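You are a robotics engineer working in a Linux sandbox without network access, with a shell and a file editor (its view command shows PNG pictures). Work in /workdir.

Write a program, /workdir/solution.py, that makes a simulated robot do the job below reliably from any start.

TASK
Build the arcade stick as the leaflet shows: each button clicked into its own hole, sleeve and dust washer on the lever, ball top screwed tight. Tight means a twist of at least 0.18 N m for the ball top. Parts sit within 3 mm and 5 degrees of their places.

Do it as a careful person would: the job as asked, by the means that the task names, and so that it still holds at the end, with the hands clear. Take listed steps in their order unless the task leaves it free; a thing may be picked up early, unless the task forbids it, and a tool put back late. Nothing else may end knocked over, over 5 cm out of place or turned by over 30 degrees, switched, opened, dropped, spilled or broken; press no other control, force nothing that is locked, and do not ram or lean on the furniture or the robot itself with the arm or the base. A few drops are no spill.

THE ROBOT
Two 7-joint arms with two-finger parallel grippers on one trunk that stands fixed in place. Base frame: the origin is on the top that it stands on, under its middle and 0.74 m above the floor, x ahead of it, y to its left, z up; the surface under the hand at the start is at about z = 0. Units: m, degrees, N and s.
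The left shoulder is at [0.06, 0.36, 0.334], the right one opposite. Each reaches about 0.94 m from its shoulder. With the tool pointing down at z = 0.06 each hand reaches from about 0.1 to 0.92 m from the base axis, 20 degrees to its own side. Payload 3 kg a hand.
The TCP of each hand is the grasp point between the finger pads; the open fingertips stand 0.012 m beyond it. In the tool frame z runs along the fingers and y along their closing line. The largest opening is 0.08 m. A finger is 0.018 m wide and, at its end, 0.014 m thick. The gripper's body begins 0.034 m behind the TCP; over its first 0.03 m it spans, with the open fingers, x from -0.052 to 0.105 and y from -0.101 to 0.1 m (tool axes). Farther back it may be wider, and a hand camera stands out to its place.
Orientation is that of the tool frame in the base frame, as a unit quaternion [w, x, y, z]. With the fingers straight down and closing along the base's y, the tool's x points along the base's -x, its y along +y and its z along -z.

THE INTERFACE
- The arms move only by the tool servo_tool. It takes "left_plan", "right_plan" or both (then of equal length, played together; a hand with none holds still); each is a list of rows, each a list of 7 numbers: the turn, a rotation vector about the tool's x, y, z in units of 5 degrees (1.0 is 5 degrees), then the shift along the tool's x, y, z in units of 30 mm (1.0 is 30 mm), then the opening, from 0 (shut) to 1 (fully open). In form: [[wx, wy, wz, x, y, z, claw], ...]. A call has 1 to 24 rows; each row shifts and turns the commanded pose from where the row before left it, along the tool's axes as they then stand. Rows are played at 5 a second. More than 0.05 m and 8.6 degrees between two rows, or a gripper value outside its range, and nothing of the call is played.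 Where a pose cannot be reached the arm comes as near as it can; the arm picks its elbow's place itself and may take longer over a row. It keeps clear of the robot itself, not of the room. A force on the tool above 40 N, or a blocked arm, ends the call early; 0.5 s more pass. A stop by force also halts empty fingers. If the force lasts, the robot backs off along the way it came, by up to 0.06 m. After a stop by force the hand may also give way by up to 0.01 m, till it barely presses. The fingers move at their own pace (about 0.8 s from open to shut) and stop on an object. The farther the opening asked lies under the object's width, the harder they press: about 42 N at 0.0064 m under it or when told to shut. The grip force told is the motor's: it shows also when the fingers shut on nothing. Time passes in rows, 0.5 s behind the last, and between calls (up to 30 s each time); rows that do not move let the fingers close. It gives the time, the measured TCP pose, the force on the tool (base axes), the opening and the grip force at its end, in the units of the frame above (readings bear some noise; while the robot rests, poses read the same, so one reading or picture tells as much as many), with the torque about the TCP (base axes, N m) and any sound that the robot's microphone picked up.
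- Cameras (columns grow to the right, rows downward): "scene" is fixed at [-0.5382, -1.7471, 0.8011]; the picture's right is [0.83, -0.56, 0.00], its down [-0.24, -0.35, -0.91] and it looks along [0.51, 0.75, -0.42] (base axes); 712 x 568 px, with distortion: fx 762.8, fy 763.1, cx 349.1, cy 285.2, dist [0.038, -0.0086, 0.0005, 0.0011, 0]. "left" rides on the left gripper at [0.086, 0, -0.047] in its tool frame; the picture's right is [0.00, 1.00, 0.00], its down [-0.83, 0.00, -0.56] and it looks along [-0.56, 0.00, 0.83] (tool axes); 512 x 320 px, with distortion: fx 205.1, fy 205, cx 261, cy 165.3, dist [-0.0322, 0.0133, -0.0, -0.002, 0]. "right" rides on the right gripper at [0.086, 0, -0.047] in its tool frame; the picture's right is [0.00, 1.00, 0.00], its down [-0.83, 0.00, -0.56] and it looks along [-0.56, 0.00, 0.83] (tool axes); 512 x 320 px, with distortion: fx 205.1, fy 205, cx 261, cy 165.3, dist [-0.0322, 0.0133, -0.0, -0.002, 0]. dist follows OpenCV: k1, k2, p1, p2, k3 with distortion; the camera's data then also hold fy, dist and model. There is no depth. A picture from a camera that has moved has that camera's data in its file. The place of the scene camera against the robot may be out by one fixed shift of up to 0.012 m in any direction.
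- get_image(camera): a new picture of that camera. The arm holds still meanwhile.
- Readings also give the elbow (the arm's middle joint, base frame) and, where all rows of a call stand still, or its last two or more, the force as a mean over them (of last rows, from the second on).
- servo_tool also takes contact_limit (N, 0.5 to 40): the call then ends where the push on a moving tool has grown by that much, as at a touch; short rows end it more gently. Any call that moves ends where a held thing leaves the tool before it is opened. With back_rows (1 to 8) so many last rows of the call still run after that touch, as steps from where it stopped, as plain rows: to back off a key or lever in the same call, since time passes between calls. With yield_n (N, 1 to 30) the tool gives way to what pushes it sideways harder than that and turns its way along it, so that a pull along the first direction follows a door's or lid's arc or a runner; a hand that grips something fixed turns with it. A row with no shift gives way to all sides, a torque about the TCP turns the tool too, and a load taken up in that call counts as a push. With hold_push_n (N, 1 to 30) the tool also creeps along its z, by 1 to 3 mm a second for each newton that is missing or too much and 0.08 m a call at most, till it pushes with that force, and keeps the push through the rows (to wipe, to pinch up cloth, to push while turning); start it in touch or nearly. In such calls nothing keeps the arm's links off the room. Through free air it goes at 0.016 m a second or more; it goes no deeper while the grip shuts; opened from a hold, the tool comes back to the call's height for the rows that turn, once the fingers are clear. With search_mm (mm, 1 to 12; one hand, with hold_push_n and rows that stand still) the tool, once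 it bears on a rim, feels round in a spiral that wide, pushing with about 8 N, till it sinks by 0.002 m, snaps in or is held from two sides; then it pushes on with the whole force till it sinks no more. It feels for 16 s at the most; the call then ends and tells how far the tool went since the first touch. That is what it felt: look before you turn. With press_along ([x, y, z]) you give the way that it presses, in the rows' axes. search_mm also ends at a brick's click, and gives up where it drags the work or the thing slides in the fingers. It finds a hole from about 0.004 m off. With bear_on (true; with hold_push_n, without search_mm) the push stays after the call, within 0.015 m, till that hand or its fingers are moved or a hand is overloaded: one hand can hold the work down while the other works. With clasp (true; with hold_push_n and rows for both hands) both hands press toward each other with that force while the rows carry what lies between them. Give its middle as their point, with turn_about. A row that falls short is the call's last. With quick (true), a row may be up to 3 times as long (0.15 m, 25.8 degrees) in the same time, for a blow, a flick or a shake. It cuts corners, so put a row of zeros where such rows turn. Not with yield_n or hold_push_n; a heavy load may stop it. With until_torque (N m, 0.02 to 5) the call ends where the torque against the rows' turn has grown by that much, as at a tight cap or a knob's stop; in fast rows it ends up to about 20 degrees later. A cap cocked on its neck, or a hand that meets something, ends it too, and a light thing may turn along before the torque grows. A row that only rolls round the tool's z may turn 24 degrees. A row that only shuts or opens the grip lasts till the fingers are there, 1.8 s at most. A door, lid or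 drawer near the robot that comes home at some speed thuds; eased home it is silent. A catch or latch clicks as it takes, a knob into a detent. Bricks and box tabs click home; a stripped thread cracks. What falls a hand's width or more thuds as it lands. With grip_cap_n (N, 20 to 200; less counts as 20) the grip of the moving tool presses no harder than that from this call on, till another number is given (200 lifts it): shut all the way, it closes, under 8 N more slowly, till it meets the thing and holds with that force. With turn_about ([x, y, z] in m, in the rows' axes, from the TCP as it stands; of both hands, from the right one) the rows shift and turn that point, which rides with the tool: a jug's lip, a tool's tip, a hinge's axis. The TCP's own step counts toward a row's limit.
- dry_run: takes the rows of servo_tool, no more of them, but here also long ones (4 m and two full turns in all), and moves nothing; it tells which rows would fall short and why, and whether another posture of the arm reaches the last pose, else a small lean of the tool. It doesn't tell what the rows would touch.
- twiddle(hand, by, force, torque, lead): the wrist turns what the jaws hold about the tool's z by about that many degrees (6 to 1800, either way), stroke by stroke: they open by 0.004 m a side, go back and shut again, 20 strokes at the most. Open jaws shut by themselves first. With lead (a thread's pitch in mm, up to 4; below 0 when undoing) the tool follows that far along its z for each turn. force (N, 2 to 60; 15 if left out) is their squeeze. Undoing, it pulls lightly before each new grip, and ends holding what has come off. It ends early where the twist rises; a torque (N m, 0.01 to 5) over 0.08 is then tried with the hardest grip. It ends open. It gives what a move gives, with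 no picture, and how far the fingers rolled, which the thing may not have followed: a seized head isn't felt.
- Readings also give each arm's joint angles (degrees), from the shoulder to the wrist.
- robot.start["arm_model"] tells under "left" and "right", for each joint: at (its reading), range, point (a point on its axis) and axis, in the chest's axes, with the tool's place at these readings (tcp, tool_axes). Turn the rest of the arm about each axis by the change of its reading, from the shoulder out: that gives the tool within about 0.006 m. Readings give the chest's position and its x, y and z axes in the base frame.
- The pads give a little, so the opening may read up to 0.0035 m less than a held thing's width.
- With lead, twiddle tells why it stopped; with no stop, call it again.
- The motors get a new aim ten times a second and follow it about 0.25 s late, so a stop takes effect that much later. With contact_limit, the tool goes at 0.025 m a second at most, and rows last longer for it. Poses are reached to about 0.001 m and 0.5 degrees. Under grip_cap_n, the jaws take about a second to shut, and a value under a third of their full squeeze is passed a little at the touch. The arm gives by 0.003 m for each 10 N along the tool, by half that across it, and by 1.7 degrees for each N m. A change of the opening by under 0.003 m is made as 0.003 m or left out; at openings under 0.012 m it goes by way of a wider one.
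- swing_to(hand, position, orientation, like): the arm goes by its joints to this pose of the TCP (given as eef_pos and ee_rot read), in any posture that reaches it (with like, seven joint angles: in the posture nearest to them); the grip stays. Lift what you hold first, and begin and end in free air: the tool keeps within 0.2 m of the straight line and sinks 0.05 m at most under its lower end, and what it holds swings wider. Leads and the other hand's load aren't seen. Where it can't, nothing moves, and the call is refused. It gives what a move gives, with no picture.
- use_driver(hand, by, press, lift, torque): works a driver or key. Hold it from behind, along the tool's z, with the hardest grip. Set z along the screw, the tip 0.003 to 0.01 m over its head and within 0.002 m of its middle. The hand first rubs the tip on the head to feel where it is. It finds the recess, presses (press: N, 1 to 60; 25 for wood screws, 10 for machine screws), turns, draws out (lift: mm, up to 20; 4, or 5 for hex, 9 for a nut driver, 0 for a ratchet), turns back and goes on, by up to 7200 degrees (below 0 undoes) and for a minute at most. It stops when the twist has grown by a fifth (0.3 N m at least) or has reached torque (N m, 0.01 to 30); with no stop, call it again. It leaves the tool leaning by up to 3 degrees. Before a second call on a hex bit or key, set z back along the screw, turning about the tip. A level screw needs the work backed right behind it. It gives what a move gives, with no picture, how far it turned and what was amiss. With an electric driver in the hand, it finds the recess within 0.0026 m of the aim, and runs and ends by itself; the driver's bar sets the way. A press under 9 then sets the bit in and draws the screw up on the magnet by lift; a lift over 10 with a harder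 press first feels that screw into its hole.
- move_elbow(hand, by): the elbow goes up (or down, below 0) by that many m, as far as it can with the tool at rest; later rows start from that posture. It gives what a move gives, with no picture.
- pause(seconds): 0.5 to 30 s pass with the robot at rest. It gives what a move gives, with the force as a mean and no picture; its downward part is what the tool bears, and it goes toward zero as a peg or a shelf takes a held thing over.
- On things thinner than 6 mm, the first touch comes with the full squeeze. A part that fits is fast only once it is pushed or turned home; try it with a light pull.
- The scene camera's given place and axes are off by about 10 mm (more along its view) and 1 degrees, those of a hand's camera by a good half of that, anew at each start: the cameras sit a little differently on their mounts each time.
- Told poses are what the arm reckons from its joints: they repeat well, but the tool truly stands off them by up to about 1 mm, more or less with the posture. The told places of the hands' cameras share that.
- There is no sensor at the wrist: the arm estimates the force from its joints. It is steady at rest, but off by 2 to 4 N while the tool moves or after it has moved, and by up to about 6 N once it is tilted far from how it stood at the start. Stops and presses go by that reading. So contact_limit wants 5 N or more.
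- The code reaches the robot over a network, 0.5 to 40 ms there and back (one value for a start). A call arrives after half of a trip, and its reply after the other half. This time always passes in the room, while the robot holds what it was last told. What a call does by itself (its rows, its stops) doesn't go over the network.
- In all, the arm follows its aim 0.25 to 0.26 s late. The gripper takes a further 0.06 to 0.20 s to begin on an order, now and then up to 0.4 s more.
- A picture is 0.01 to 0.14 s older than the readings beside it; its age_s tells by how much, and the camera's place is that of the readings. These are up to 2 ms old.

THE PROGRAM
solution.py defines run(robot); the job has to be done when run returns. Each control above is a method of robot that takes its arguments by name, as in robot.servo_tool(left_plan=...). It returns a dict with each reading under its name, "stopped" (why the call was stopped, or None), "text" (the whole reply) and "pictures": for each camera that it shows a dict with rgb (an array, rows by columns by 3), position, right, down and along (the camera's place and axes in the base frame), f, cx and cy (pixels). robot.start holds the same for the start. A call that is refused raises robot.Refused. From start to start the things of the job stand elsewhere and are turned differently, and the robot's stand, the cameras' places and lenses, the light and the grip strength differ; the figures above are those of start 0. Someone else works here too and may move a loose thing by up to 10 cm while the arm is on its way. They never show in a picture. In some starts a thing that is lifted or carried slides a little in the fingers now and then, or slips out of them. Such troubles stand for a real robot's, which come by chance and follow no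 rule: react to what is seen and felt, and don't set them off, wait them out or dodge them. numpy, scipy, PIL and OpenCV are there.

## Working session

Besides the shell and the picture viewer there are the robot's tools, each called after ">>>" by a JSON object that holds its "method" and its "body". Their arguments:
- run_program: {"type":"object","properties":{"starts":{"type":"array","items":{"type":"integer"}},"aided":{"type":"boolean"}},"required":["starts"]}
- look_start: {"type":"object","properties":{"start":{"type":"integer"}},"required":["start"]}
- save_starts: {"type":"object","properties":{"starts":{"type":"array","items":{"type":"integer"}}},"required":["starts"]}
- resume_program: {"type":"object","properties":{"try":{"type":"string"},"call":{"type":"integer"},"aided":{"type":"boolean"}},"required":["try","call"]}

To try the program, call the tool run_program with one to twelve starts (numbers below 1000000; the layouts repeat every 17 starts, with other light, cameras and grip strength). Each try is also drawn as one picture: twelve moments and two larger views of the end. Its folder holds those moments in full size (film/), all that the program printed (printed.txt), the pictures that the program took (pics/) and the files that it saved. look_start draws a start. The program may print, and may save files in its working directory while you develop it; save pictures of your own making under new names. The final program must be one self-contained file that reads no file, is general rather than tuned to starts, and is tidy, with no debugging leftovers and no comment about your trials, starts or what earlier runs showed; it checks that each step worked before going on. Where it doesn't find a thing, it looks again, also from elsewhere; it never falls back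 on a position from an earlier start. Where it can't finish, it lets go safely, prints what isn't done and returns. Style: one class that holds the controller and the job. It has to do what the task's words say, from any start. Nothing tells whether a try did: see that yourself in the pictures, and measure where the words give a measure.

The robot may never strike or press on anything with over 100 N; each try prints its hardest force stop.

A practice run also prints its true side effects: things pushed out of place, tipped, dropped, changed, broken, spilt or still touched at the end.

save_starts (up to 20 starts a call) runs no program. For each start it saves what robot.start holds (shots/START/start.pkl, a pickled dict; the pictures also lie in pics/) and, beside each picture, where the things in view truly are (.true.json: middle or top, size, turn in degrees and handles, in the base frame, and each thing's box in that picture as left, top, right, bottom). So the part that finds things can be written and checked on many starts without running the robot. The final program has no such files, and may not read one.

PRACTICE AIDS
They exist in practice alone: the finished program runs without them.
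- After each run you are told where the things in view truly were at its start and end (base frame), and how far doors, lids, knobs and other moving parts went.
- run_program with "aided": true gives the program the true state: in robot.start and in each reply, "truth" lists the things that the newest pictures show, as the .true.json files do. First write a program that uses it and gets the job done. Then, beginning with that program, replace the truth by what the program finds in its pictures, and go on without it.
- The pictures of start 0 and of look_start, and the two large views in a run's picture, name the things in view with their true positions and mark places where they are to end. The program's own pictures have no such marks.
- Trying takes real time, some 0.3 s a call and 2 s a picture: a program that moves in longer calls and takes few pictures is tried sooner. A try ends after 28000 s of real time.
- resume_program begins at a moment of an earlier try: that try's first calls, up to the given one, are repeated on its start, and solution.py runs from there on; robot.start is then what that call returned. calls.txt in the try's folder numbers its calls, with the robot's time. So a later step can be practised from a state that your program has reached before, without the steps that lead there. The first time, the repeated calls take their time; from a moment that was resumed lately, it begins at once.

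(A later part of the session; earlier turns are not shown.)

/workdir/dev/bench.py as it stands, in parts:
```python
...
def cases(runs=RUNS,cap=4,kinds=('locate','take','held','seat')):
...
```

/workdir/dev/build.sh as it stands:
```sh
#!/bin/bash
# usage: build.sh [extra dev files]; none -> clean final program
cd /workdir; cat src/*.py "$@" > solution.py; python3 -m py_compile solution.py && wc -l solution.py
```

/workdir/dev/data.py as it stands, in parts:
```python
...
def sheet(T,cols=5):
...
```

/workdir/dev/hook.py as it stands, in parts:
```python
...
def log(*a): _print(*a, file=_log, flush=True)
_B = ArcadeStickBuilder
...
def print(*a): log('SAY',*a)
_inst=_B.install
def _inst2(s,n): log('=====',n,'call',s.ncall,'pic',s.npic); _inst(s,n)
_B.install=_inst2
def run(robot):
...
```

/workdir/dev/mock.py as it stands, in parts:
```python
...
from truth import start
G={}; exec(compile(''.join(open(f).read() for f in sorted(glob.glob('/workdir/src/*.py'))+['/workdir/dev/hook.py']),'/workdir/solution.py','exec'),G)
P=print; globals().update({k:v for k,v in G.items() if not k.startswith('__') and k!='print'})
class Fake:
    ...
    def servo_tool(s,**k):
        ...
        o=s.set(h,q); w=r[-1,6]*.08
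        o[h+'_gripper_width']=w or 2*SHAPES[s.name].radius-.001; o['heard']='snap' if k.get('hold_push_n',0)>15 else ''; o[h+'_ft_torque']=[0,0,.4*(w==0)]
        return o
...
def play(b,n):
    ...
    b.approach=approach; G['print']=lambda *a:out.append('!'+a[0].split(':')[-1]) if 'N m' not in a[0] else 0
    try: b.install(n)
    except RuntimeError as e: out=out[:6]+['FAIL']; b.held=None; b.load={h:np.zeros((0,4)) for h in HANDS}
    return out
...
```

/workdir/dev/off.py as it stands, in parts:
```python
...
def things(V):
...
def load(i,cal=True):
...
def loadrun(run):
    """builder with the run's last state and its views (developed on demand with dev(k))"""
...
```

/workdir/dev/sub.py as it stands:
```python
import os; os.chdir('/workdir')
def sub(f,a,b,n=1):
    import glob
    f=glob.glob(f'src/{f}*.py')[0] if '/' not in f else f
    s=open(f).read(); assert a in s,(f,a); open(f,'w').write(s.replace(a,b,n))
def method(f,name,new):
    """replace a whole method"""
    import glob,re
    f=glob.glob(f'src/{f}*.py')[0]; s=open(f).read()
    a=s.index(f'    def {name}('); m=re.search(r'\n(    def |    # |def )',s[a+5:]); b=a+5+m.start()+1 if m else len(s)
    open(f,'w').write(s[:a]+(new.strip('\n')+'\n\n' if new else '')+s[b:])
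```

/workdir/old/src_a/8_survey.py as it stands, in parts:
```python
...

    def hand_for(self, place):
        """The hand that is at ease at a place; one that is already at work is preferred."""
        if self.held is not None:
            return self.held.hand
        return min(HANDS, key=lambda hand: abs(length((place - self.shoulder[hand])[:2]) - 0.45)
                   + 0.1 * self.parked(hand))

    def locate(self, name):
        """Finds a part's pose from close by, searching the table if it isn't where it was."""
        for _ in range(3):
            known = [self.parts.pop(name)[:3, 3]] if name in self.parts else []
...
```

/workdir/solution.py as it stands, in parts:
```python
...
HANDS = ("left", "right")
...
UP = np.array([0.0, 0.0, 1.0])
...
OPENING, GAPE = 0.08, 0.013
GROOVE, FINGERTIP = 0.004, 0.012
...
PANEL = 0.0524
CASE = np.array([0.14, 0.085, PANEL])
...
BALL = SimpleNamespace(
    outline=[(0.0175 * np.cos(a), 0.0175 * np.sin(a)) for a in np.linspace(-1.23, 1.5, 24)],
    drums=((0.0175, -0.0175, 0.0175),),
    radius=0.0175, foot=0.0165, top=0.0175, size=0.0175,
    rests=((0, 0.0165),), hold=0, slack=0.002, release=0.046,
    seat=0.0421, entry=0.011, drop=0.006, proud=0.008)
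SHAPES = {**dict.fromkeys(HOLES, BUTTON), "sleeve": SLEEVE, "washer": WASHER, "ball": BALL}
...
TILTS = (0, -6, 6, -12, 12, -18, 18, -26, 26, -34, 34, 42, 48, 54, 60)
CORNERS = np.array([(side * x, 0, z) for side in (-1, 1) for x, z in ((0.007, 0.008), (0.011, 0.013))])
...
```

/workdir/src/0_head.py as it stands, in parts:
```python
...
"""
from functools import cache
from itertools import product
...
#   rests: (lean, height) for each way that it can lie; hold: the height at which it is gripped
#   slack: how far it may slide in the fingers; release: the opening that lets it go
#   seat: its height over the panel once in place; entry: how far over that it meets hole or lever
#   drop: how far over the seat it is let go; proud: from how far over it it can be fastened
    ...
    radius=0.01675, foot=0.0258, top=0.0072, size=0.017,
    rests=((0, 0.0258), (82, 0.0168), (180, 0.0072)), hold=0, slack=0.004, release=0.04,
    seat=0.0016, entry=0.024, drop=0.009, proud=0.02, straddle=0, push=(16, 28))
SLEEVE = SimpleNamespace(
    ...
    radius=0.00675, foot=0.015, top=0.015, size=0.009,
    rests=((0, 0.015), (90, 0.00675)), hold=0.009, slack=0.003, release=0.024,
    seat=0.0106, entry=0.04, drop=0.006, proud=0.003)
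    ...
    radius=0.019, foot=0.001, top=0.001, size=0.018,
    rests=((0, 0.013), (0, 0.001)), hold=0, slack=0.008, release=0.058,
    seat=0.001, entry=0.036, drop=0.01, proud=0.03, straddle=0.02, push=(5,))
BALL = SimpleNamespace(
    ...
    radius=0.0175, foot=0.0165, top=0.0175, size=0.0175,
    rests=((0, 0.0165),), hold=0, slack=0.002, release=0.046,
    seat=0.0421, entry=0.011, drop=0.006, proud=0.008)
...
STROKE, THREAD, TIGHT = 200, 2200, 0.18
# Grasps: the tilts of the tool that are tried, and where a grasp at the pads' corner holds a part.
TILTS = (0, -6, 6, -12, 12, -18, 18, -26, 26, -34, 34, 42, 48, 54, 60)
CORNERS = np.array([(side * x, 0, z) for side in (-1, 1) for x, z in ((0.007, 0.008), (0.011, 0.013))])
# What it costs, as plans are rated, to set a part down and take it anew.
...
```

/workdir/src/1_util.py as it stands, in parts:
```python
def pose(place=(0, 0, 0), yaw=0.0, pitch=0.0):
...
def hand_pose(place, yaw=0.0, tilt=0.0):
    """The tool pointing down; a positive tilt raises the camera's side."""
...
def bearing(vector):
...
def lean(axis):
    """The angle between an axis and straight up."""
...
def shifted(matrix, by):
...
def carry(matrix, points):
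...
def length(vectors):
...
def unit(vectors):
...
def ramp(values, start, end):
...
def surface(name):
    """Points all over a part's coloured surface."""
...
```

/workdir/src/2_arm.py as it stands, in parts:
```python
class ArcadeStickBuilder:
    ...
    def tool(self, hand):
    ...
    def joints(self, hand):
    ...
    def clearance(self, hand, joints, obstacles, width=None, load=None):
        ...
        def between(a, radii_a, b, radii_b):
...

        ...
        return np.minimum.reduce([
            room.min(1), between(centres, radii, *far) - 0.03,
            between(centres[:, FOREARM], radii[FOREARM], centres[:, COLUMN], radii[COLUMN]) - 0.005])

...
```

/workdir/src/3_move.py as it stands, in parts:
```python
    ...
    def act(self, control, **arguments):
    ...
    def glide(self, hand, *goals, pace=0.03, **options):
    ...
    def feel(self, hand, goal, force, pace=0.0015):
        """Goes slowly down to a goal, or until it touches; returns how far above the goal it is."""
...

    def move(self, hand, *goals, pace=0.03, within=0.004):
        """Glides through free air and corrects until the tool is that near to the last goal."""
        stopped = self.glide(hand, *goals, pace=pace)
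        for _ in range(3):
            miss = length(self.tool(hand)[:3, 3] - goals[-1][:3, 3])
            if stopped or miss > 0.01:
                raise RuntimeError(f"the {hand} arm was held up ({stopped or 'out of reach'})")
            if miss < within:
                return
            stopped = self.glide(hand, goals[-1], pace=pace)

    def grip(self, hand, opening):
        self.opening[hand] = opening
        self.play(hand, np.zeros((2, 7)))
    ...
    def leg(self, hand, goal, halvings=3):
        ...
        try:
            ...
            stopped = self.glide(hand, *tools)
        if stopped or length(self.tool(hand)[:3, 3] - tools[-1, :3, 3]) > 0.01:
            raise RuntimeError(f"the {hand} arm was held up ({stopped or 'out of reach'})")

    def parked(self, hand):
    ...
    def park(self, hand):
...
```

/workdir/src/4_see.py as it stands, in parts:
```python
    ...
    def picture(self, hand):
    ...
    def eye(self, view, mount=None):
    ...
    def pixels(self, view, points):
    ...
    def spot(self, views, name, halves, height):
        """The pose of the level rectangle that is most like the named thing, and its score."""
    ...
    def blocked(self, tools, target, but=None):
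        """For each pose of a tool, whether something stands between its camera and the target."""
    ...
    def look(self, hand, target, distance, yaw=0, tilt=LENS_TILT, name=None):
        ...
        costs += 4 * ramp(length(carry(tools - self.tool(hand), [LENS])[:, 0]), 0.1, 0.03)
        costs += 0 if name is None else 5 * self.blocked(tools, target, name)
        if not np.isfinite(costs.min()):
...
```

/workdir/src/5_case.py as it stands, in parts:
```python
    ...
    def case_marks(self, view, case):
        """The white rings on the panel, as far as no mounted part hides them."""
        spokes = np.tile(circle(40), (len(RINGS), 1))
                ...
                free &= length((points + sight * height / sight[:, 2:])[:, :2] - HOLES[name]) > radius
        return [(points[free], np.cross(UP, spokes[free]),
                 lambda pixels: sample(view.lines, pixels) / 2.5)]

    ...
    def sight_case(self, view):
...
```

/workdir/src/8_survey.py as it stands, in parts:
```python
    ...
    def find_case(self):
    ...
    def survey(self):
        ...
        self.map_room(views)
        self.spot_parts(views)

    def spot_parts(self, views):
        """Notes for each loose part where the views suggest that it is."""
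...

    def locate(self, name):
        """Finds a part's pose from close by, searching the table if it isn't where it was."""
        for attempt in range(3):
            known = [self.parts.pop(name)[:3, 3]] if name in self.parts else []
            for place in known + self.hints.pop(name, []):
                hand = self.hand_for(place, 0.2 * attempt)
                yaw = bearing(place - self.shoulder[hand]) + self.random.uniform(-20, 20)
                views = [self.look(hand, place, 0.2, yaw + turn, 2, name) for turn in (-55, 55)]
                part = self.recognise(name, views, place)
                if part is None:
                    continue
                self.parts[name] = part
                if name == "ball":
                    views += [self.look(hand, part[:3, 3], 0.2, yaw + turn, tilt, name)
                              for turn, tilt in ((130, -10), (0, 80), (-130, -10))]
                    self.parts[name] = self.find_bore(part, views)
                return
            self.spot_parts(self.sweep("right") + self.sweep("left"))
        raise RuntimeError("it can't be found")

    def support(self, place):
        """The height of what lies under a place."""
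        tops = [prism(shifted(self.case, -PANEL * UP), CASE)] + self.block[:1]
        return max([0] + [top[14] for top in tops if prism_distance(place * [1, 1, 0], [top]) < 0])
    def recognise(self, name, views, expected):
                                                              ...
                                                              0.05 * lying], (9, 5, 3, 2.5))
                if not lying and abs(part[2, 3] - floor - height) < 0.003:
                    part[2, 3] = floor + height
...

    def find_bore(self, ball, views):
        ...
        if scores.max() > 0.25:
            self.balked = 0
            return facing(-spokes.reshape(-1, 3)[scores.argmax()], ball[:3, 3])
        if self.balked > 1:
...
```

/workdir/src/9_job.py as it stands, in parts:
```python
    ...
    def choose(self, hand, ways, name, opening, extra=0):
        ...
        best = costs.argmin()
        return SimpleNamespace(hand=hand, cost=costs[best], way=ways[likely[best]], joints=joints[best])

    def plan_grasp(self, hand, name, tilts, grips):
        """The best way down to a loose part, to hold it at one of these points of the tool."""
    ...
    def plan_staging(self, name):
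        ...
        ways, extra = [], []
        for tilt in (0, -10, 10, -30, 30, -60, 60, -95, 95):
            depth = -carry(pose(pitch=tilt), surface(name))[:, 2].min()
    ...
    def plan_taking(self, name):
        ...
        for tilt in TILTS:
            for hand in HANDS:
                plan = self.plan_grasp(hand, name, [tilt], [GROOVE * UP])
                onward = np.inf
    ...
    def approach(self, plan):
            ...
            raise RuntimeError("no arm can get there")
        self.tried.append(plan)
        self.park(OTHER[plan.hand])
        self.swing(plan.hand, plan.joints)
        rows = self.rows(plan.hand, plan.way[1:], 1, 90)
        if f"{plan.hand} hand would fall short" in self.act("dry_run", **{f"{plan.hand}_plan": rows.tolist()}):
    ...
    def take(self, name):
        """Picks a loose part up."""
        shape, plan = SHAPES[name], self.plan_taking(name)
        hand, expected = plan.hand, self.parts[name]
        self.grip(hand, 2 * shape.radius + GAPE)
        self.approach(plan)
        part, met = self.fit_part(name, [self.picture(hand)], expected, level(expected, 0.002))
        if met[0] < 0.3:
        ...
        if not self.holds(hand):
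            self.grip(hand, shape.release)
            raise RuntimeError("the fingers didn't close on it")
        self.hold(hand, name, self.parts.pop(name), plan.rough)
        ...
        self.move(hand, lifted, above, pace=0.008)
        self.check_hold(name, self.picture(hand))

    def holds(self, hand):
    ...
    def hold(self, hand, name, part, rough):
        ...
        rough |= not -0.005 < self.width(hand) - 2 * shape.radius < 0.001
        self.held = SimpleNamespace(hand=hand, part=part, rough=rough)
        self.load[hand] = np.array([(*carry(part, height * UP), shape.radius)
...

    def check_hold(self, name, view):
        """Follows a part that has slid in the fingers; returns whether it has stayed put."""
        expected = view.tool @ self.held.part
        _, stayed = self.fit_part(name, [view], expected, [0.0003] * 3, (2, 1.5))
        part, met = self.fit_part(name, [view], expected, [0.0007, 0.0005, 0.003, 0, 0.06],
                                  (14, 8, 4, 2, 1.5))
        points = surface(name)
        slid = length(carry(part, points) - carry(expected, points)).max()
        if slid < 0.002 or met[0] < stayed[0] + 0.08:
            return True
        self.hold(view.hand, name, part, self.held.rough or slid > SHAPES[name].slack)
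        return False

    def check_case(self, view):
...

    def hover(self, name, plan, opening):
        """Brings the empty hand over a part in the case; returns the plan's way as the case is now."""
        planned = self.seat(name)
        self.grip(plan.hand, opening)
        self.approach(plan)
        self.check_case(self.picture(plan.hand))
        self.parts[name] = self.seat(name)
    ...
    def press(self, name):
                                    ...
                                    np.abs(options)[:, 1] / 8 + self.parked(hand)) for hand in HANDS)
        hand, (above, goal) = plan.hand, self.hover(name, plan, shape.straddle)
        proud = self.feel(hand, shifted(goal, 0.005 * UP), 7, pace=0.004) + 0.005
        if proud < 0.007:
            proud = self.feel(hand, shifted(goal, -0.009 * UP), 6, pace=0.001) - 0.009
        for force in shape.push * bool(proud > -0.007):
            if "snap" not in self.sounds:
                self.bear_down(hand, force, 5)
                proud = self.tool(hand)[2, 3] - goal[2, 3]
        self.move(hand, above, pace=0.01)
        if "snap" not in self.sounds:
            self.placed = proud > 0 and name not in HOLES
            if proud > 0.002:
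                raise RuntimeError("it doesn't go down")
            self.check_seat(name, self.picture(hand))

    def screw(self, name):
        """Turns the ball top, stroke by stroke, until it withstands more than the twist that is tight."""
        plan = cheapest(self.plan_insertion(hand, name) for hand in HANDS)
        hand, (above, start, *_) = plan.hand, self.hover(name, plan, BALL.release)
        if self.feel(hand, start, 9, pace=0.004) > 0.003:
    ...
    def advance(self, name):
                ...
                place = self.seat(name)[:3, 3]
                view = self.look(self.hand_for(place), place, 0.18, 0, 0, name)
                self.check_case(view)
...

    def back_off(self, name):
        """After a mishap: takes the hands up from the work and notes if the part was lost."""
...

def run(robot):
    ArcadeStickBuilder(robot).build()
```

```bash
cd /workdir/dev && cp -r ../src ../old/src_b && python3 - <<'E'
from sub import *
sub('0','''#   slack: how far it may slide in the fingers; release: the opening that lets it go
''','''#   totter: the lean from which it still settles upright; release: the opening that lets it go
''')
sub('0','slack=0.004','totter=24'); sub('0','slack=0.003','totter=16'); sub('0','slack=0.008','totter=30'); sub('0','slack=0.002','totter=10')
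sub('0','''# Grasps: the tilts of the tool that are tried, and where a grasp at the pads' corner holds a part.''','''# Grasps: the tilts of the tool, and where else than mid-groove it may meet a part in a tight corner.''')
sub('0','''CORNERS = np.array([(side * x, 0, z) for side in (-1, 1) for x, z in ((0.007, 0.008), (0.011, 0.013))])''',
'''CORNERS = np.array([(side * x, y, z) for side in (-1, 1) for x, y, z in
                    ((0.007, 0, 0.008), (0.005, -0.018, 0.005), (0.005, 0.018, 0.005))])''')
sub('2','between(centres, radii, *far) - 0.03','between(centres, radii, *far) - 0.042')
sub('2','        self.balked = 0\n','        self.mishaps = 0\n        self.balked = 0\n')
method('3','move','''
    def move(self, hand, *goals, pace=0.03, within=0.004):
        """Glides through free air and corrects until the tool is that near to the last goal."""
        stopped = self.glide(hand, *goals, pace=pace)
        for _ in range(3):
            if not stopped and length((self.tool(hand) - goals[-1])[:3, 3]) > within:
                stopped = self.glide(hand, goals[-1], pace=pace)
        self.check_arrival(hand, goals[-1], stopped)

    def check_arrival(self, hand, goal, stopped):
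        if stopped or length((self.tool(hand) - goal)[:3, 3]) > 0.01:
            raise RuntimeError(f"the {hand} arm was held up: {stopped or 'out of reach'}")
''')
sub('3','''        if stopped or length(self.tool(hand)[:3, 3] - tools[-1, :3, 3]) > 0.01:
            raise RuntimeError(f"the {hand} arm was held up ({stopped or 'out of reach'})")
''','''        self.check_arrival(hand, tools[-1], stopped)
''')
sub('4','''        costs += 0 if name is None''','''        costs += 2 * ramp(tools[:, 0, 3], 0.15, 0.03) + self.mishaps * self.random.random(len(costs))
        costs += 0 if name is None''')
sub('5','''as far as no mounted part hides them.''','''as far as no button and no held part hides them.''')
sub('5','''        return [(points[free],''','''        for *centre, radius in self.load[view.hand]:
            centre = carry(np.linalg.inv(self.eye(view) @ case) @ view.tool, centre)
            free &= length(np.cross(centre - points, unit(sight))) > radius
        return [(points[free],''')
method('8','hand_for','''
    def hand_for(self, place):
        """The hand that is at ease at a place; one that is already at work is preferred."""
        def unease(hand):
            reach = length((place - self.shoulder[hand])[:2])
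            return (np.interp(reach, (0.13, 0.25, 0.45, 0.65, 0.95), (0.7, 0.15, 0, 0.15, 0.7))
                    + 0.1 * self.parked(hand) + 0.05 * self.mishaps * self.random.random())

        return min(HANDS, key=unease) if self.held is None else self.held.hand
''')
method('8','locate','''
    def locate(self, name):
        """Finds a part's pose from close by, searching the table if it isn't where it was."""
        for again in (False, True):
            if again:
                self.find_case()
                self.spot_parts(self.sweep("right") + self.sweep("left"))
            known = [self.parts.pop(name)[:3, 3]] if name in self.parts else []
            for place in known + self.hints.pop(name, []):
                hand = self.hand_for(place)
                yaw = bearing(place - self.shoulder[hand]) + self.random.uniform(-20, 20)
                views = [self.look(hand, place, 0.2, yaw + turn, -2, name) for turn in (-55, 55)]
                part = self.recognise(name, views, place)
                if part is None:
                    continue
                self.parts[name] = part
                if name == "ball":
                    views += [self.look(hand, part[:3, 3], 0.2, yaw + turn, tilt, name)
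                              for turn, tilt in ((130, -15), (0, 80), (-130, -15))]
                    self.parts[name] = self.find_bore(part, views)
                return
        raise RuntimeError("it can't be found")
''')
sub('8','abs(part[2, 3] - floor - height) < 0.003:','abs(part[2, 3] - floor - height) < 0.005:')
method('9','plan_grasp','''
    def plan_grasp(self, hand, name, tilts, grip):
        """The best way down to a loose part, to meet it with that point of the tool."""
        shape, part = SHAPES[name], self.parts[name]
        target, axis = carry(part, shape.hold * UP), part[:3, 2]
        tools = np.array([hand_pose(target, bearing(axis) + yaw, tilt) @ pose(-grip)
                          for yaw, tilt in product(range(0, 360, 10), tilts)])
        lowest = carry(tools, [(-0.009, 0, FINGERTIP), (0.009, 0, FINGERTIP)])[..., 2].min(1)
        tools[:, 2, 3] += np.maximum(self.support(part[:3, 3]) + 0.002 - lowest, 0)
        lifted = shifted(tools, 0.025 * UP)
        ways = np.stack([lifted @ pose(-0.025 * UP), lifted, tools], 1)
        extra = lean(-tools[:, :3, 2]) / 30 + 10 * np.abs(tools[:, :3, 1] @ axis) + 150 * length(grip[:2])
        extra += lean(-axis @ tools[:, :3, :3]) / 3 * (lean(axis) > 15)
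        extra += 4 * self.blocked(ways[:, 0], part[:3, 3], name)
        return self.choose(hand, ways, name, min(2 * (shape.radius + abs(grip[1])) + GAPE, OPENING), extra)
''')
sub('9','joints=joints[best])','joints=joints[best],\n                               opening=opening)')
sub('9','[tilt], [GROOVE * UP])','[tilt], GROOVE * UP)')
sub('9','''            for hand in HANDS:
                plan = self.plan_grasp(hand, name, TILTS, CORNERS)''','''            for hand, grip in product(HANDS, CORNERS):
                plan = self.plan_grasp(hand, name, TILTS, grip)''')
sub('9','for tilt in (0, -10, 10, -30, 30, -60, 60, -95, 95):','for tilt in np.unique(np.outer((-1, 1), (0, shape.totter / 2, shape.totter, 75, 95))):')
sub('9','''        self.tried.append(plan)
''','''        self.tried.append(plan)
        if self.held is None:
            self.grip(plan.hand, plan.opening)
''')
sub('9','''        self.grip(hand, 2 * shape.radius + GAPE)
''','')
sub('9','''            self.grip(hand, shape.release)
            raise RuntimeError("the fingers didn't''','''            self.grip(hand, plan.opening)
            raise RuntimeError("the fingers didn't''')
sub('9','''        shape, plan = SHAPES[name], self.plan_taking(name)''','''        plan = self.plan_taking(name)''')
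sub('9','''        self.check_hold(name, self.picture(hand))
''','')
method('9','check_hold','''
    def check_hold(self, name, view):
        """Follows a part that has slid in the fingers; returns whether it has stayed put."""
        expected = view.tool @ self.held.part
        fits = [self.fit_part(name, [view], shifted(expected, slide * self.eye(view)[:3, 1]),
                              [0.002, 0.001, 0.002], (8, 4, 2.5)) for slide in np.linspace(-0.008, 0.008, 5)]
        part, met = max(fits, key=lambda fit: fit[1][0] - 8 * length((fit[0] - expected)[:3, 3]))
        before, after = (self.pixels(view, carry(either, surface(name))) for either in (expected, part))
        if met[0] > 0.35 and length(after - before).mean() < 4:
            return True
        self.hold(view.hand, name, part, rough=name != "washer" or met[0] < 0.35)
        return False
''')
sub('9','def hover(self, name, plan, opening):','def hover(self, name, plan):')
sub('9','        self.grip(plan.hand, opening)\n        self.approach(plan)\n        self.check_case','        self.approach(plan)\n        self.check_case')
sub('9','self.hover(name, plan, shape.straddle)','self.hover(name, plan)'); sub('9','self.hover(name, plan, BALL.release)','self.hover(name, plan)')
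s=open('src/9_job.py').read()
a=s.index('        proud = self.feel(hand, shifted(goal, 0.005'); b=s.index('    def screw')
s=s[:a]+'''        self.feel(hand, shifted(goal, 0.005 * UP), 7, pace=0.004)
        for force in shape.push:
            proud = self.feel(hand, shifted(goal, -0.012 * UP), force, pace=0.001) - 0.012
            if "snap" in self.sounds or proud < -0.007:
                break
        self.move(hand, above, pace=0.01)
        if "snap" not in self.sounds:
            if proud > 0.002:
                self.balked += 1
                self.placed = self.balked % 2 == 1
                raise RuntimeError("it doesn't go down")
            self.check_seat(name, self.picture(hand))

'''+s[b:]
a=s.index('    def back_off'); b=s.index('def run(')
s=s[:a]+'''    def back_off(self):
        """After a mishap: takes the hands up from the work and notes if a part was lost."""
        for hand in HANDS:
            if self.tool(hand)[2, 3] < 0.12:
                self.glide(hand, shifted(self.tool(hand), 0.035 * UP), pace=0.004, contact_limit=12)
        if self.held is not None:
            self.act("pause", seconds=1)
            if not self.holds(self.held.hand):
                self.release(self.held.name)
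        if self.mishaps % 3 == 0:
            self.find_case()

    def withdraw(self):
        """Puts down what is still held and takes the hands clear of the work."""
        if self.held is not None:
            self.set_down(self.held.name)
        for hand in sorted(HANDS, key=lambda hand: -self.tool(hand)[2, 3]):
            self.park(hand)
        return True

    def persist(self, label, step):
        """Repeats a step until it is through, backing off after mishaps; returns whether it got there."""
        self.tried, self.sounds, self.placed = [], "", False
        self.mishaps = self.balked = handled = 0
        for _ in range(40):
            try:
                if handled < self.mishaps:
                    handled = self.mishaps
                    self.back_off()
                if step():
                    return True
            except (RuntimeError, self.robot.Refused) as trouble:
                print(f"{label}: {trouble}")
                self.mishaps += 1
                if self.mishaps == 10:
                    break
        return False

    def build(self):
        if self.persist("survey", self.survey):
            for name in SHAPES:
                if not self.persist(name, partial(self.advance, name)):
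                    break
                self.done.append(name)
        self.persist("withdrawing", self.withdraw)
        missing = [name for name in SHAPES if name not in self.done]
        print(f"Not fitted: {', '.join(missing)}." if missing else "The arcade stick is built.")


'''+s[b:]
s=s.replace('SimpleNamespace(hand=hand, part=part, rough=rough)','SimpleNamespace(hand=hand, name=name, part=part, rough=rough)')
open('src/9_job.py','w').write(s)
sub('0','from functools import cache','from functools import cache, partial')
sub('0','push=(16, 28)','push=(18, 30)'); sub('0','push=(5,)','push=(6,)')
sub('8','''        self.spot_parts(views)
''','''        self.spot_parts(views)
        return True
''')
sub('dev/hook.py','''_inst=_B.install
def _inst2(s,n): log('=====',n,'call',s.ncall,'pic',s.npic); _inst(s,n)
_B.install=_inst2''','''_inst=_B.persist
def _inst2(s,n,f): log('=====',n,'call',s.ncall,'pic',s.npic,'t',s.readings.get('time')); return _inst(s,n,f)
_B.persist=_inst2''')
sub('dev/mock.py','''    try: b.install(n)
    except RuntimeError as e: out''','''    if b.persist(n,partial(b.advance,n)): b.done.append(n)
    else: out''')
sub('dev/mock.py',"k.get('hold_push_n',0)>15","k.get('contact_limit',0)>15")
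E
time python3 mock.py 'range(17)' 2>&1 | cut -c1-200 | tail -30
```

```text
0 | blue | taR 11.0 t48 r0 | seR 1.0 t48 r0 | taR 0.1 t-0 r0 | inR 2.3 t0 r-0 | hoR 0.6 t-0 r0
1 | blue | taR 6.0 t42 r0 | seR 0.5 t42 r0 | taL 0.6 t-0 r0 | inL 1.8 t0 r-0 | hoL 0.0 t-0 r0
1 | orange | taR 6.7 t48 r0 | seR 0.8 t48 r0 | taL 0.6 t-0 r0 | inL 1.9 t-0 r-0 | hoL 0.0 t-0 r0
1 | white | taL 6.5 t-26 r0 | seL 0.8 t-26 r0 | taL 0.4 t-0 r0 | inL 1.7 t0 r-0 | hoL 0.0 t-0 r0
3 | sleeve | taRf 13.1 t-6 r0 | seR 0.8 t-6 r0 | taR 0.2 t-0 r0 | inR 1.5 t-0 r0
9 | orange | taL 6.9 t-26 r-0 | seL 0.6 t-26 r0 | taL 0.3 t-0 r-0 | inL 1.8 t-0 r-0 | hoL 0.3 t-0 r0
10 | ball | taL 6.3 t-26 r0 | seL 2.4 t-21 r0 | taL 0.1 t-0 r-0 | inL 1.2 t-0 r-0 | hoL 1.2 t-0 r-0
11 | orange | taR 12.1 t60 r-0 | seR 2.2 t60 r0 | taR 0.2 t-0 r0 | inR 2.6 t-0 r0 | hoR 1.0 t-0 r0
11 | ball | taL 4.9 t-18 r0 | seL 0.3 t-18 r0 | taL 0.1 t-0 r0 | inL 1.3 t-0 r-0 | hoL 1.2 t-0 r-0
16 | orange | taRf 15.6 t-6 r-0 | seR 0.6 t-6 r0 | taL 0.4 t-0 r0 | inL 2.3 t0 r0 | hoL 0.4 t-0 r0
11.755775451660156
real	2m56.958s
user	2m55.908s
sys	0m1.180s
```

```bash
cd /workdir
dev/build.sh dev/hook.py
```

```text
1532 solution.py
```

>>> {"method": "run_program", "body": {"starts": [118,102,103,113,111,112], "aided": true}}

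```text
start 118: the program ran to its end; ended at 1523 s after 1043 calls; force stops 0; side effects: none; picture: runs/023_start118/film.png
truly, at the start (base frame, m): arcade stick case middle [0.34, -0.33, 0.044], turned -90.0 degrees; shaft sleeve middle [0.136, -0.145, 0.015], turned -57.0 degrees; dust washer middle [0.33, -0.115, 0.023], turned 90.0 degrees; orange arcade button middle [0.193, -0.361, 0.017], turned 45.0 degrees; pink arcade button middle [0.176, -0.258, 0.017], turned -142.0 degrees; blue arcade button middle [0.388, -0.6, 0.017], turned 4.0 degrees; yellow arcade button middle [0.354, -0.514, 0.017], turned -67.0 degrees; ball top middle [0.451, -0.154, 0.017], turned 91.0 degrees; arcade stick leaflet middle [0.605, -0.282, 0.133], turned -95.0 degrees; blue plug middle [0.414, 0.009, 0.006], turned 90.0 degrees; blue plug middle [0.414, 0.064, 0.006], turned 90.0 degrees; green plug middle [0.414, 0.121, 0.006], turned 90.0 degrees; peg block middle [0.33, -0.115, 0.014], turned -90.0 degrees; green plug middle [0.414, 0.176, 0.006], turned 90.0 degrees; blue lead middle [0.294, 0.036, 0.003]; wiring chart middle [0.639, 0.26, 0.14], turned -90.0 degrees
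truly, at the end (base frame, m): arcade stick case middle [0.34, -0.33, 0.044], turned -90.0 degrees; shaft sleeve middle [0.136, -0.145, 0.015], turned -57.0 degrees; dust washer middle [0.33, -0.115, 0.023], turned 90.0 degrees; orange arcade button middle [0.193, -0.361, 0.017], turned 45.0 degrees; pink arcade button middle [0.176, -0.258, 0.017], turned -142.0 degrees; white arcade button middle [0.246, -0.591, 0.017], turned -72.0 degrees; teal arcade button middle [0.134, -0.628, 0.017], turned -49.0 degrees; blue arcade button middle [0.388, -0.6, 0.017], turned 4.0 degrees; yellow arcade button middle [0.354, -0.514, 0.017], turned -67.0 degrees; ball top middle [0.451, -0.154, 0.017], turned 91.0 degrees
real 1809 done 0

start 102: the program ran to its end; ended at 907 s after 533 calls; force stops 0; side effects: none; picture: runs/023_start102/film.png
truly, at the start (base frame, m): arcade stick case middle [0.361, -0.445, 0.044], turned -88.0 degrees; dust washer middle [0.33, -0.227, 0.023], turned 91.0 degrees; orange arcade button middle [0.187, -0.538, 0.017], turned 84.0 degrees; pink arcade button middle [0.199, -0.727, 0.017], turned -146.0 degrees; white arcade button middle [0.105, -0.563, 0.017], turned -47.0 degrees; teal arcade button middle [0.288, -0.709, 0.017], turned 31.0 degrees; blue arcade button middle [0.17, -0.431, 0.017], turned 142.0 degrees; yellow arcade button middle [0.205, -0.624, 0.017], turned -78.0 degrees; ball top middle [0.422, -0.226, 0.027], turned 162.0 degrees; wiring chart middle [0.639, 0.16, 0.14], turned -90.0 degrees; blue plug middle [0.414, -0.091, 0.006], turned 90.0 degrees; blue plug middle [0.414, -0.036, 0.006], turned 90.0 degrees; green plug middle [0.414, 0.021, 0.006], turned 90.0 degrees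; green plug middle [0.414, 0.076, 0.006], turned 90.0 degrees; switch board middle [0.51, 0.16, 0.031], turned -90.0 degrees; peg block middle [0.33, -0.227, 0.014], turned -89.0 degrees
truly, at the end (base frame, m): arcade stick case middle [0.361, -0.445, 0.044], turned -88.0 degrees; shaft sleeve middle [0.184, -0.227, 0.015], turned 22.0 degrees; dust washer middle [0.33, -0.227, 0.023], turned 91.0 degrees; orange arcade button middle [0.187, -0.538, 0.017], turned 84.0 degrees; pink arcade button middle [0.395, -0.537, 0.045], turned -97.0 degrees; white arcade button middle [0.105, -0.563, 0.017], turned -47.0 degrees; teal arcade button middle [0.397, -0.496, 0.045], turned 84.0 degrees; blue arcade button middle [0.535, 0.135, 0.077], turned -48.0 degrees; yellow arcade button middle [0.382, -0.456, 0.045], turned -97.0 degrees; ball top middle [0.422, -0.226, 0.027], turned 162.0 degrees
real 1028 done 3

start 103: the program ran to its end; ended at 935 s after 599 calls; force stops 2, the hardest at 42 N; side effects: none; picture: runs/023_start103/film.png
truly, at the start (base frame, m): arcade stick case middle [0.324, -0.234, 0.044], turned -96.0 degrees; shaft sleeve middle [0.447, -0.222, 0.015], turned 35.0 degrees; dust washer middle [0.349, -0.025, 0.023], turned 95.0 degrees; orange arcade button middle [0.196, -0.423, 0.017], turned 105.0 degrees; pink arcade button middle [0.243, -0.49, 0.017], turned -70.0 degrees; white arcade button middle [0.092, -0.228, 0.017], turned 135.0 degrees; teal arcade button middle [0.169, -0.211, 0.017], turned 69.0 degrees; blue arcade button middle [0.152, -0.512, 0.017], turned 80.0 degrees; yellow arcade button middle [0.431, -0.47, 0.017], turned 152.0 degrees; ball top middle [0.181, -0.036, 0.017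], turned -38.0 degrees; arcade stick leaflet middle [0.582, -0.217, 0.133], turned -90.0 degrees; peg block middle [0.349, -0.025, 0.014], turned -85.0 degrees; blue plug middle [0.414, 0.109, 0.006], turned 90.0 degrees; blue plug middle [0.414, 0.164, 0.006], turned 90.0 degrees; green plug middle [0.414, 0.221, 0.006], turned 90.0 degrees
truly, at the end (base frame, m): arcade stick case middle [0.324, -0.233, 0.044], turned -96.0 degrees; shaft sleeve middle [0.34, -0.157, 0.063], turned 20.0 degrees; dust washer middle [0.339, -0.157, 0.053], turned 86.0 degrees; orange arcade button middle [0.311, -0.278, 0.045], turned 124.0 degrees; pink arcade button middle [0.345, -0.329, 0.045], turned -21.0 degrees; white arcade button middle [0.302, -0.237, 0.045], turned -30.0 degrees; teal arcade button middle [0.353, -0.289, 0.045], turned 101.0 degrees; blue arcade button middle [0.304, -0.319, 0.045], turned 139.0 degrees; yellow arcade button middle [0.343, -0.247, 0.045], turned 151.0 degrees; ball top middle [0.34, -0.157, 0.095], turned 58.0 degrees
real 1100 done 9

start 113: the program ran to its end; ended at 1116 s after 737 calls; force stops 2, the hardest at 40 N; side effects: none; picture: runs/023_start113/film.png
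truly, at the start (base frame, m): arcade stick case middle [0.358, -0.418, 0.044], turned -87.0 degrees; shaft sleeve middle [0.37, -0.21, 0.025], turned -69.0 degrees; dust washer middle [0.322, -0.226, 0.023], turned 91.0 degrees; orange arcade button middle [0.162, -0.416, 0.017], turned -15.0 degrees; pink arcade button middle [0.416, -0.652, 0.017], turned -163.0 degrees; white arcade button middle [0.281, -0.623, 0.017], turned 14.0 degrees; teal arcade button middle [0.089, -0.703, 0.017], turned 127.0 degrees; blue arcade button middle [0.227, -0.526, 0.017], turned 125.0 degrees; yellow arcade button middle [0.232, -0.69, 0.017], turned 44.0 degrees; ball top middle [0.191, -0.26, 0.017], turned -105.0 degrees; wiring chart middle [0.639, 0.16, 0.14], turned -90.0 degrees; blue plug middle [0.414, -0.036, 0.006], turned 90.0 degrees; blue plug middle [0.414, -0.091, 0.006], turned 90.0 degrees; green plug middle [0.414, 0.021, 0.006], turned 90.0 degrees; switch board middle [0.51, 0.16, 0.031], turned -90.0 degrees; green plug middle [0.414, 0.076, 0.006], turned 90.0 degrees
truly, at the end (base frame, m): arcade stick case middle [0.358, -0.418, 0.044], turned -87.0 degrees; shaft sleeve middle [0.362, -0.339, 0.063], turned -61.0 degrees; dust washer middle [0.288, 0.136, 0.018], turned 93.0 degrees; orange arcade button middle [0.352, -0.464, 0.045], turned -3.0 degrees; pink arcade button middle [0.394, -0.509, 0.045], turned -151.0 degrees; white arcade button middle [0.336, -0.425, 0.045], turned -68.0 degrees; teal arcade button middle [0.394, -0.468, 0.045], turned -113.0 degrees; blue arcade button middle [0.351, -0.505, 0.045], turned 53.0 degrees; yellow arcade button middle [0.378, -0.429, 0.045], turned 132.0 degrees; ball top middle [0.191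, -0.26, 0.017], turned -105.0 degrees
real 1243 done 7

start 111: the program ran to its end; ended at 1547 s after 1019 calls; force stops 0; side effects: none; picture: runs/023_start111/film.png
truly, at the start (base frame, m): arcade stick case middle [0.236, -0.125, 0.044], turned -130.0 degrees; shaft sleeve middle [0.288, 0.077, 0.025], turned -94.0 degrees; dust washer middle [0.33, 0.085, 0.023], turned 90.0 degrees; orange arcade button middle [0.198, -0.354, 0.017], turned 150.0 degrees; pink arcade button middle [0.29, -0.388, 0.017], turned 100.0 degrees; white arcade button middle [0.371, -0.338, 0.017], turned 98.0 degrees; teal arcade button middle [0.275, -0.322, 0.017], turned -174.0 degrees; blue arcade button middle [0.463, -0.254, 0.017], turned 79.0 degrees; yellow arcade button middle [0.517, -0.337, 0.017], turned -149.0 degrees; ball top middle [0.333, 0.163, 0.017], turned -34.0 degrees; arcade stick leaflet middle [0.613, -0.075, 0.133], turned -91.0 degrees; gamepad leaflet middle [0.469, -0.66, 0.133], turned -90.0 degrees; peg block middle [0.33, 0.085, 0.014], turned -90.0 degrees; blue plug middle [0.414, 0.209, 0.006], turned 90.0 degrees; blue plug middle [0.414, 0.264, 0.006], turned 90.0 degrees; blue lead middle [0.294, 0.236, 0.003]
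truly, at the end (base frame, m): arcade stick case middle [0.236, -0.125, 0.044], turned -130.0 degrees; shaft sleeve middle [0.288, 0.077, 0.025], turned -94.0 degrees; dust washer middle [0.33, 0.085, 0.023], turned 90.0 degrees; orange arcade button middle [0.198, -0.354, 0.017], turned 150.0 degrees; pink arcade button middle [0.29, -0.388, 0.017], turned 100.0 degrees; white arcade button middle [0.371, -0.338, 0.017], turned 98.0 degrees; teal arcade button middle [0.275, -0.322, 0.017], turned -174.0 degrees; blue arcade button middle [0.463, -0.254, 0.017], turned 79.0 degrees; yellow arcade button middle [0.517, -0.337, 0.017], turned -149.0 degrees; ball top middle [0.333, 0.163, 0.017], turned -34.0 degrees
real 1846 done 0

start 112: the program ran to its end; ended at 1230 s after 868 calls; force stops 0; side effects: none; picture: runs/023_start112/film.png
truly, at the start (base frame, m): arcade stick case middle [0.367, -0.403, 0.044], turned -89.0 degrees; shaft sleeve middle [0.568, -0.221, 0.015], turned 148.0 degrees; dust washer middle [0.33, -0.215, 0.023], turned 90.0 degrees; orange arcade button middle [0.247, -0.511, 0.017], turned 180.0 degrees; pink arcade button middle [0.252, -0.591, 0.017], turned -43.0 degrees; white arcade button middle [0.18, -0.509, 0.017], turned -61.0 degrees; teal arcade button middle [0.094, -0.561, 0.017], turned -56.0 degrees; blue arcade button middle [0.359, -0.632, 0.017], turned 130.0 degrees; yellow arcade button middle [0.128, -0.664, 0.017], turned -159.0 degrees; blue plug middle [0.414, -0.091, 0.006], turned 90.0 degrees; wiring chart middle [0.639, 0.16, 0.14], turned -90.0 degrees; blue plug middle [0.414, -0.036, 0.006], turned 90.0 degrees; green plug middle [0.414, 0.076, 0.006], turned 90.0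 degrees; switch board middle [0.51, 0.16, 0.031], turned -90.0 degrees; peg block middle [0.33, -0.215, 0.014], turned -90.0 degrees; orange plug middle [0.414, 0.133, 0.006], turned 90.0 degrees
truly, at the end (base frame, m): arcade stick case middle [0.367, -0.403, 0.044], turned -89.0 degrees; shaft sleeve middle [0.568, -0.221, 0.015], turned 148.0 degrees; dust washer middle [0.33, -0.215, 0.023], turned 90.0 degrees; orange arcade button middle [0.247, -0.511, 0.017], turned 180.0 degrees; pink arcade button middle [0.252, -0.591, 0.017], turned -43.0 degrees; white arcade button middle [0.18, -0.509, 0.017], turned -61.0 degrees; teal arcade button middle [0.094, -0.561, 0.017], turned -56.0 degrees; blue arcade button middle [0.359, -0.632, 0.017], turned 130.0 degrees; yellow arcade button middle [0.128, -0.664, 0.017], turned -159.0 degrees; ball top middle [0.138, -0.245, 0.017], turned 54.0 degrees
real 1504 done 0
```

```bash
cd /workdir; for r in runs/023_*; do echo $r; grep -h "^SAY\|^=====" $r/log.txt | sed 's/stopped (\(left\|right\) hand): //; s/; the commanded.*//' | uniq -c | cut -c5-130 | tr '\n' '|' | sed 's/=====//g; s/  */ /g'; echo; grep -h "^calibrate" $r/log.txt | head -3 | cut -c1-200; done
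```

```text
runs/023_start102
 1 survey call 0 pic 0 t 0.0| 1 pink call 95 pic 31 t 158.4| 1 teal call 125 pic 36 t 212.5| 1 yellow call 152 pic 41 t 248.6| 1 blue call 180 pic 46 t 285.6| 1 SAY blue: the right arm would fall short| 9 SAY blue: it can't be found| 1 withdrawing call 523 pic 191 t 900.7| 1 SAY Not fitted: blue, orange, white, sleeve, washer, ball.|
calibrate [0.1s] [ 0.0104  0.0056  0.0098  0.0016 -0.0018 -0.0096] [ 0.362  -0.4433  0.0524] [0.95 0.95 0.89 0.96 0.99 0.96 0.98]
calibrate [0.0s] [-0.0011  0.004  -0.0063  0.0127  0.0064  0.0045] [ 0.3612 -0.4445  0.0524] [0.56 0.56 0.93 0.98]
runs/023_start103
 1 survey call 0 pic 0 t 0.0| 1 pink call 40 pic 15 t 52.1| 1 teal call 72 pic 20 t 115.0| 1 yellow call 106 pic 25 t 164.6| 1 blue call 139 pic 30 t 210.2| 1 SAY blue: the left camera can't be brought there| 4 SAY blue: it doesn't go down| 1 orange call 287 pic 64 t 464.0| 1 white call 344 pic 72 t 555.6| 1 sleeve call 394 pic 80 t 634.2| 1 SAY sleeve: it doesn't go in| 1 washer call 444 pic 89 t 726.0| 1 ball call 473 pic 95 t 765.7| 1 SAY The ball top is tightened with about 0.49 N m.| 1 withdrawing call 585 pic 104 t 932.6| 1 SAY The arcade stick is built.|
calibrate [0.1s] [ 0.0002 -0.003   0.0056 -0.0026 -0.0004  0.0047] [ 0.3229 -0.2336  0.0523] [0.91 0.91 0.93 0.99 0.99 0.97 0.98]
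calibrate [0.1s] [-0.      0.0079  0.0088 -0.0078 -0.0027  0.0013] [ 0.3243 -0.2338  0.0524] [0.98 0.99 0.94 0.99 0.99 0.97 0.98]
runs/023_start111
 1 survey call 0 pic 0 t 0.0| 10 SAY survey: the right camera doesn't show the case plainly| 1 withdrawing call 1018 pic 448 t 1543.3| 1 SAY Not fitted: pink, teal, yellow, blue, orange, white, sleeve, washer, ball.|
runs/023_start112
 1 survey call 0 pic 0 t 0.0| 1 SAY survey: the right camera doesn't show the case plainly| 1 SAY survey: the case can't be found| 3 SAY survey: the right camera doesn't show the case plainly| 5 SAY survey: the case can't be found| 1 withdrawing call 867 pic 349 t 1226.8| 1 SAY Not fitted: pink, teal, yellow, blue, orange, white, sleeve, washer, ball.|
runs/023_start113
 1 survey call 0 pic 0 t 0.0| 2 SAY survey: the left camera doesn't show the case plainly| 1 pink call 292 pic 95 t 429.7| 1 teal call 325 pic 100 t 488.3| 1 yellow call 352 pic 105 t 526.8| 1 blue call 379 pic 110 t 562.1| 1 orange call 412 pic 115 t 612.8| 1 SAY orange: the right arm would fall short| 1 white call 478 pic 125 t 711.1| 1 sleeve call 505 pic 130 t 746.8| 1 washer call 535 pic 135 t 794.3| 1 SAY washer: it doesn't go in| 1 SAY washer: the left arm was held up: the held thing left the tool| 1 SAY washer: it can't be found| 7 SAY washer: no arm can get there| 1 withdrawing call 731 pic 215 t 1112.1| 1 SAY Not fitted: washer, ball.|
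calibrate [0.1s] [ 0.002   0.0002  0.001  -0.0088 -0.0035  0.0028] [ 0.357  -0.4186  0.0523] [0.98 0.92 0.88 0.98 0.98 0.92 0.98]
calibrate [0.0s] [ 0.0005 -0.0028 -0.0078  0.0089  0.0032  0.006 ] [ 0.3575 -0.4173  0.0524] [0.   0.88 0.93 0.98]
calibrate [0.0s] [-0.0011 -0.0031 -0.0082  0.0087  0.0038  0.0061] [ 0.3561 -0.4174  0.0524] [0.   0.87 0.96 0.98]
runs/023_start118
 1 survey call 0 pic 0 t 0.0| 4 SAY survey: the right camera doesn't show the case plainly| 5 SAY survey: the case can't be found| 1 SAY survey: the right arm was held up: out of reach| 1 withdrawing call 1039 pic 421 t 1517.3| 1 SAY Not fitted: pink, teal, yellow, blue, orange, white, sleeve, washer, ball.|
```

```bash
cd /workdir/dev && cat vs.py | head -30; cat > t_tmp.py <<'E'
from data import *
T=[]
for run in ('023_start111','023_start112','023_start118','023_start113'):
    b,V,dev=loadrun(run); out=[]
    for k in range(1,8) if run[-1]!='3' else range(8,15):
        v=dev(k); t=things([v]).get('arcade stick case'); g,sc=b.spot([v],"case",CASE-.008,PANEL); c=b.sight_case(v)
        L,m=b.last[0][0],b.last[1][0]
        out.append('%d sc%.2f d%.0f %s n%d pl%.2f|'%(k,sc,1e3*length(g[:2,3]-t['centre'][:2]) if t else -1,c is not None,len(L),L[:,6].mean()))
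        if k in(1,5,8,12): T+=[np.clip(v.image,0,255).astype(np.uint8)]+[np.dstack([v.like('case')*255]*3).astype(np.uint8)]*(k in(5,12))
    print(run,b.white,*out)
sheet(T,3)
E
python3 t_tmp.py 2>&1 | grep -v Warn
```

```text
import sys,pickle,glob; sys.path.insert(0,'/workdir/dev')
from types import SimpleNamespace
from mont import *
def views(run):
    run=run if '/' in run else sorted(glob.glob(f'/workdir/runs/{run}'))[-1]
    out=[]
    with open(run+'/views.pkl','rb') as f:
        while True:
            try: out.append(SimpleNamespace(**pickle.load(f)))
            except EOFError: return out
def save(ims,cols=3,sc=1,labels=None): cv2.imwrite('/workdir/view/a.png',mont([np.ascontiguousarray(i[:,:,::-1]) if i.ndim==3 else i for i in ims],cols,sc,labels))
if __name__=='__main__':
    V=views(sys.argv[1]); idx=eval(sys.argv[2]) if len(sys.argv)>2 and sys.argv[2]!='-' else range(len(V))
    V=[V[i] for i in idx if i<len(V)]
    save([v.rgb for v in V],int(sys.argv[3]) if len(sys.argv)>3 else 3,float(sys.argv[4]) if len(sys.argv)>4 else 1,[f"{v.n} {v.hand[0]} {v.tag.split('/')[-1]}" for v in V])
  out.append('%d sc%.2f d%.0f %s n%d pl%.2f|'%(k,sc,1e3*length(g[:2,3]-t['centre'][:2]) if t else -1,c is not None,len(L),L[:,6].mean()))
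  ret = ret.dtype.type(ret / rcount)
023_start111 {'right': array([212.85, 217.28, 219.18], dtype=float32)} 1 sc0.83 d10 False n0 plnan| 2 sc0.66 d11 False n0 plnan| 3 sc0.61 d13 False n0 plnan| 4 sc0.82 d1 False n0 plnan| 5 sc0.71 d5 False n0 plnan| 6 sc0.81 d4 False n0 plnan| 7 sc0.84 d5 False n0 plnan|
023_start112 {'right': array([209.64, 224.8 , 235.91], dtype=float32)} 1 sc0.78 d7 False n0 plnan| 2 sc0.82 d3 False n0 plnan| 3 sc0.76 d8 False n0 plnan| 4 sc0.83 d4 False n0 plnan| 5 sc0.85 d4 False n0 plnan| 6 sc0.83 d3 False n0 plnan| 7 sc0.83 d3 False n0 plnan|
023_start118 {'right': array([189.85, 197.52, 203.16], dtype=float32)} 1 sc0.85 d11 False n0 plnan| 2 sc0.87 d7 False n0 plnan| 3 sc0.67 d11 False n0 plnan| 4 sc0.81 d11 False n0 plnan| 5 sc0.74 d5 False n0 plnan| 6 sc0.83 d0 False n0 plnan| 7 sc0.82 d7 False n0 plnan|
023_start113 {'right': array([185.33, 193.15, 193.7 ], dtype=float32), 'left': array([211.25, 227.11, 233.71], dtype=float32)} 8 sc0.81 d4 False n0 plnan| 9 sc0.84 d12 False n0 plnan| 10 sc0.83 d8 True n280 pl0.96| 11 sc0.85 d7 True n280 pl0.99| 12 sc0.58 d8 False n0 plnan| 13 sc0.74 d11 False n0 plnan| 14 sc0.83 d7 True n280 pl1.00|
```

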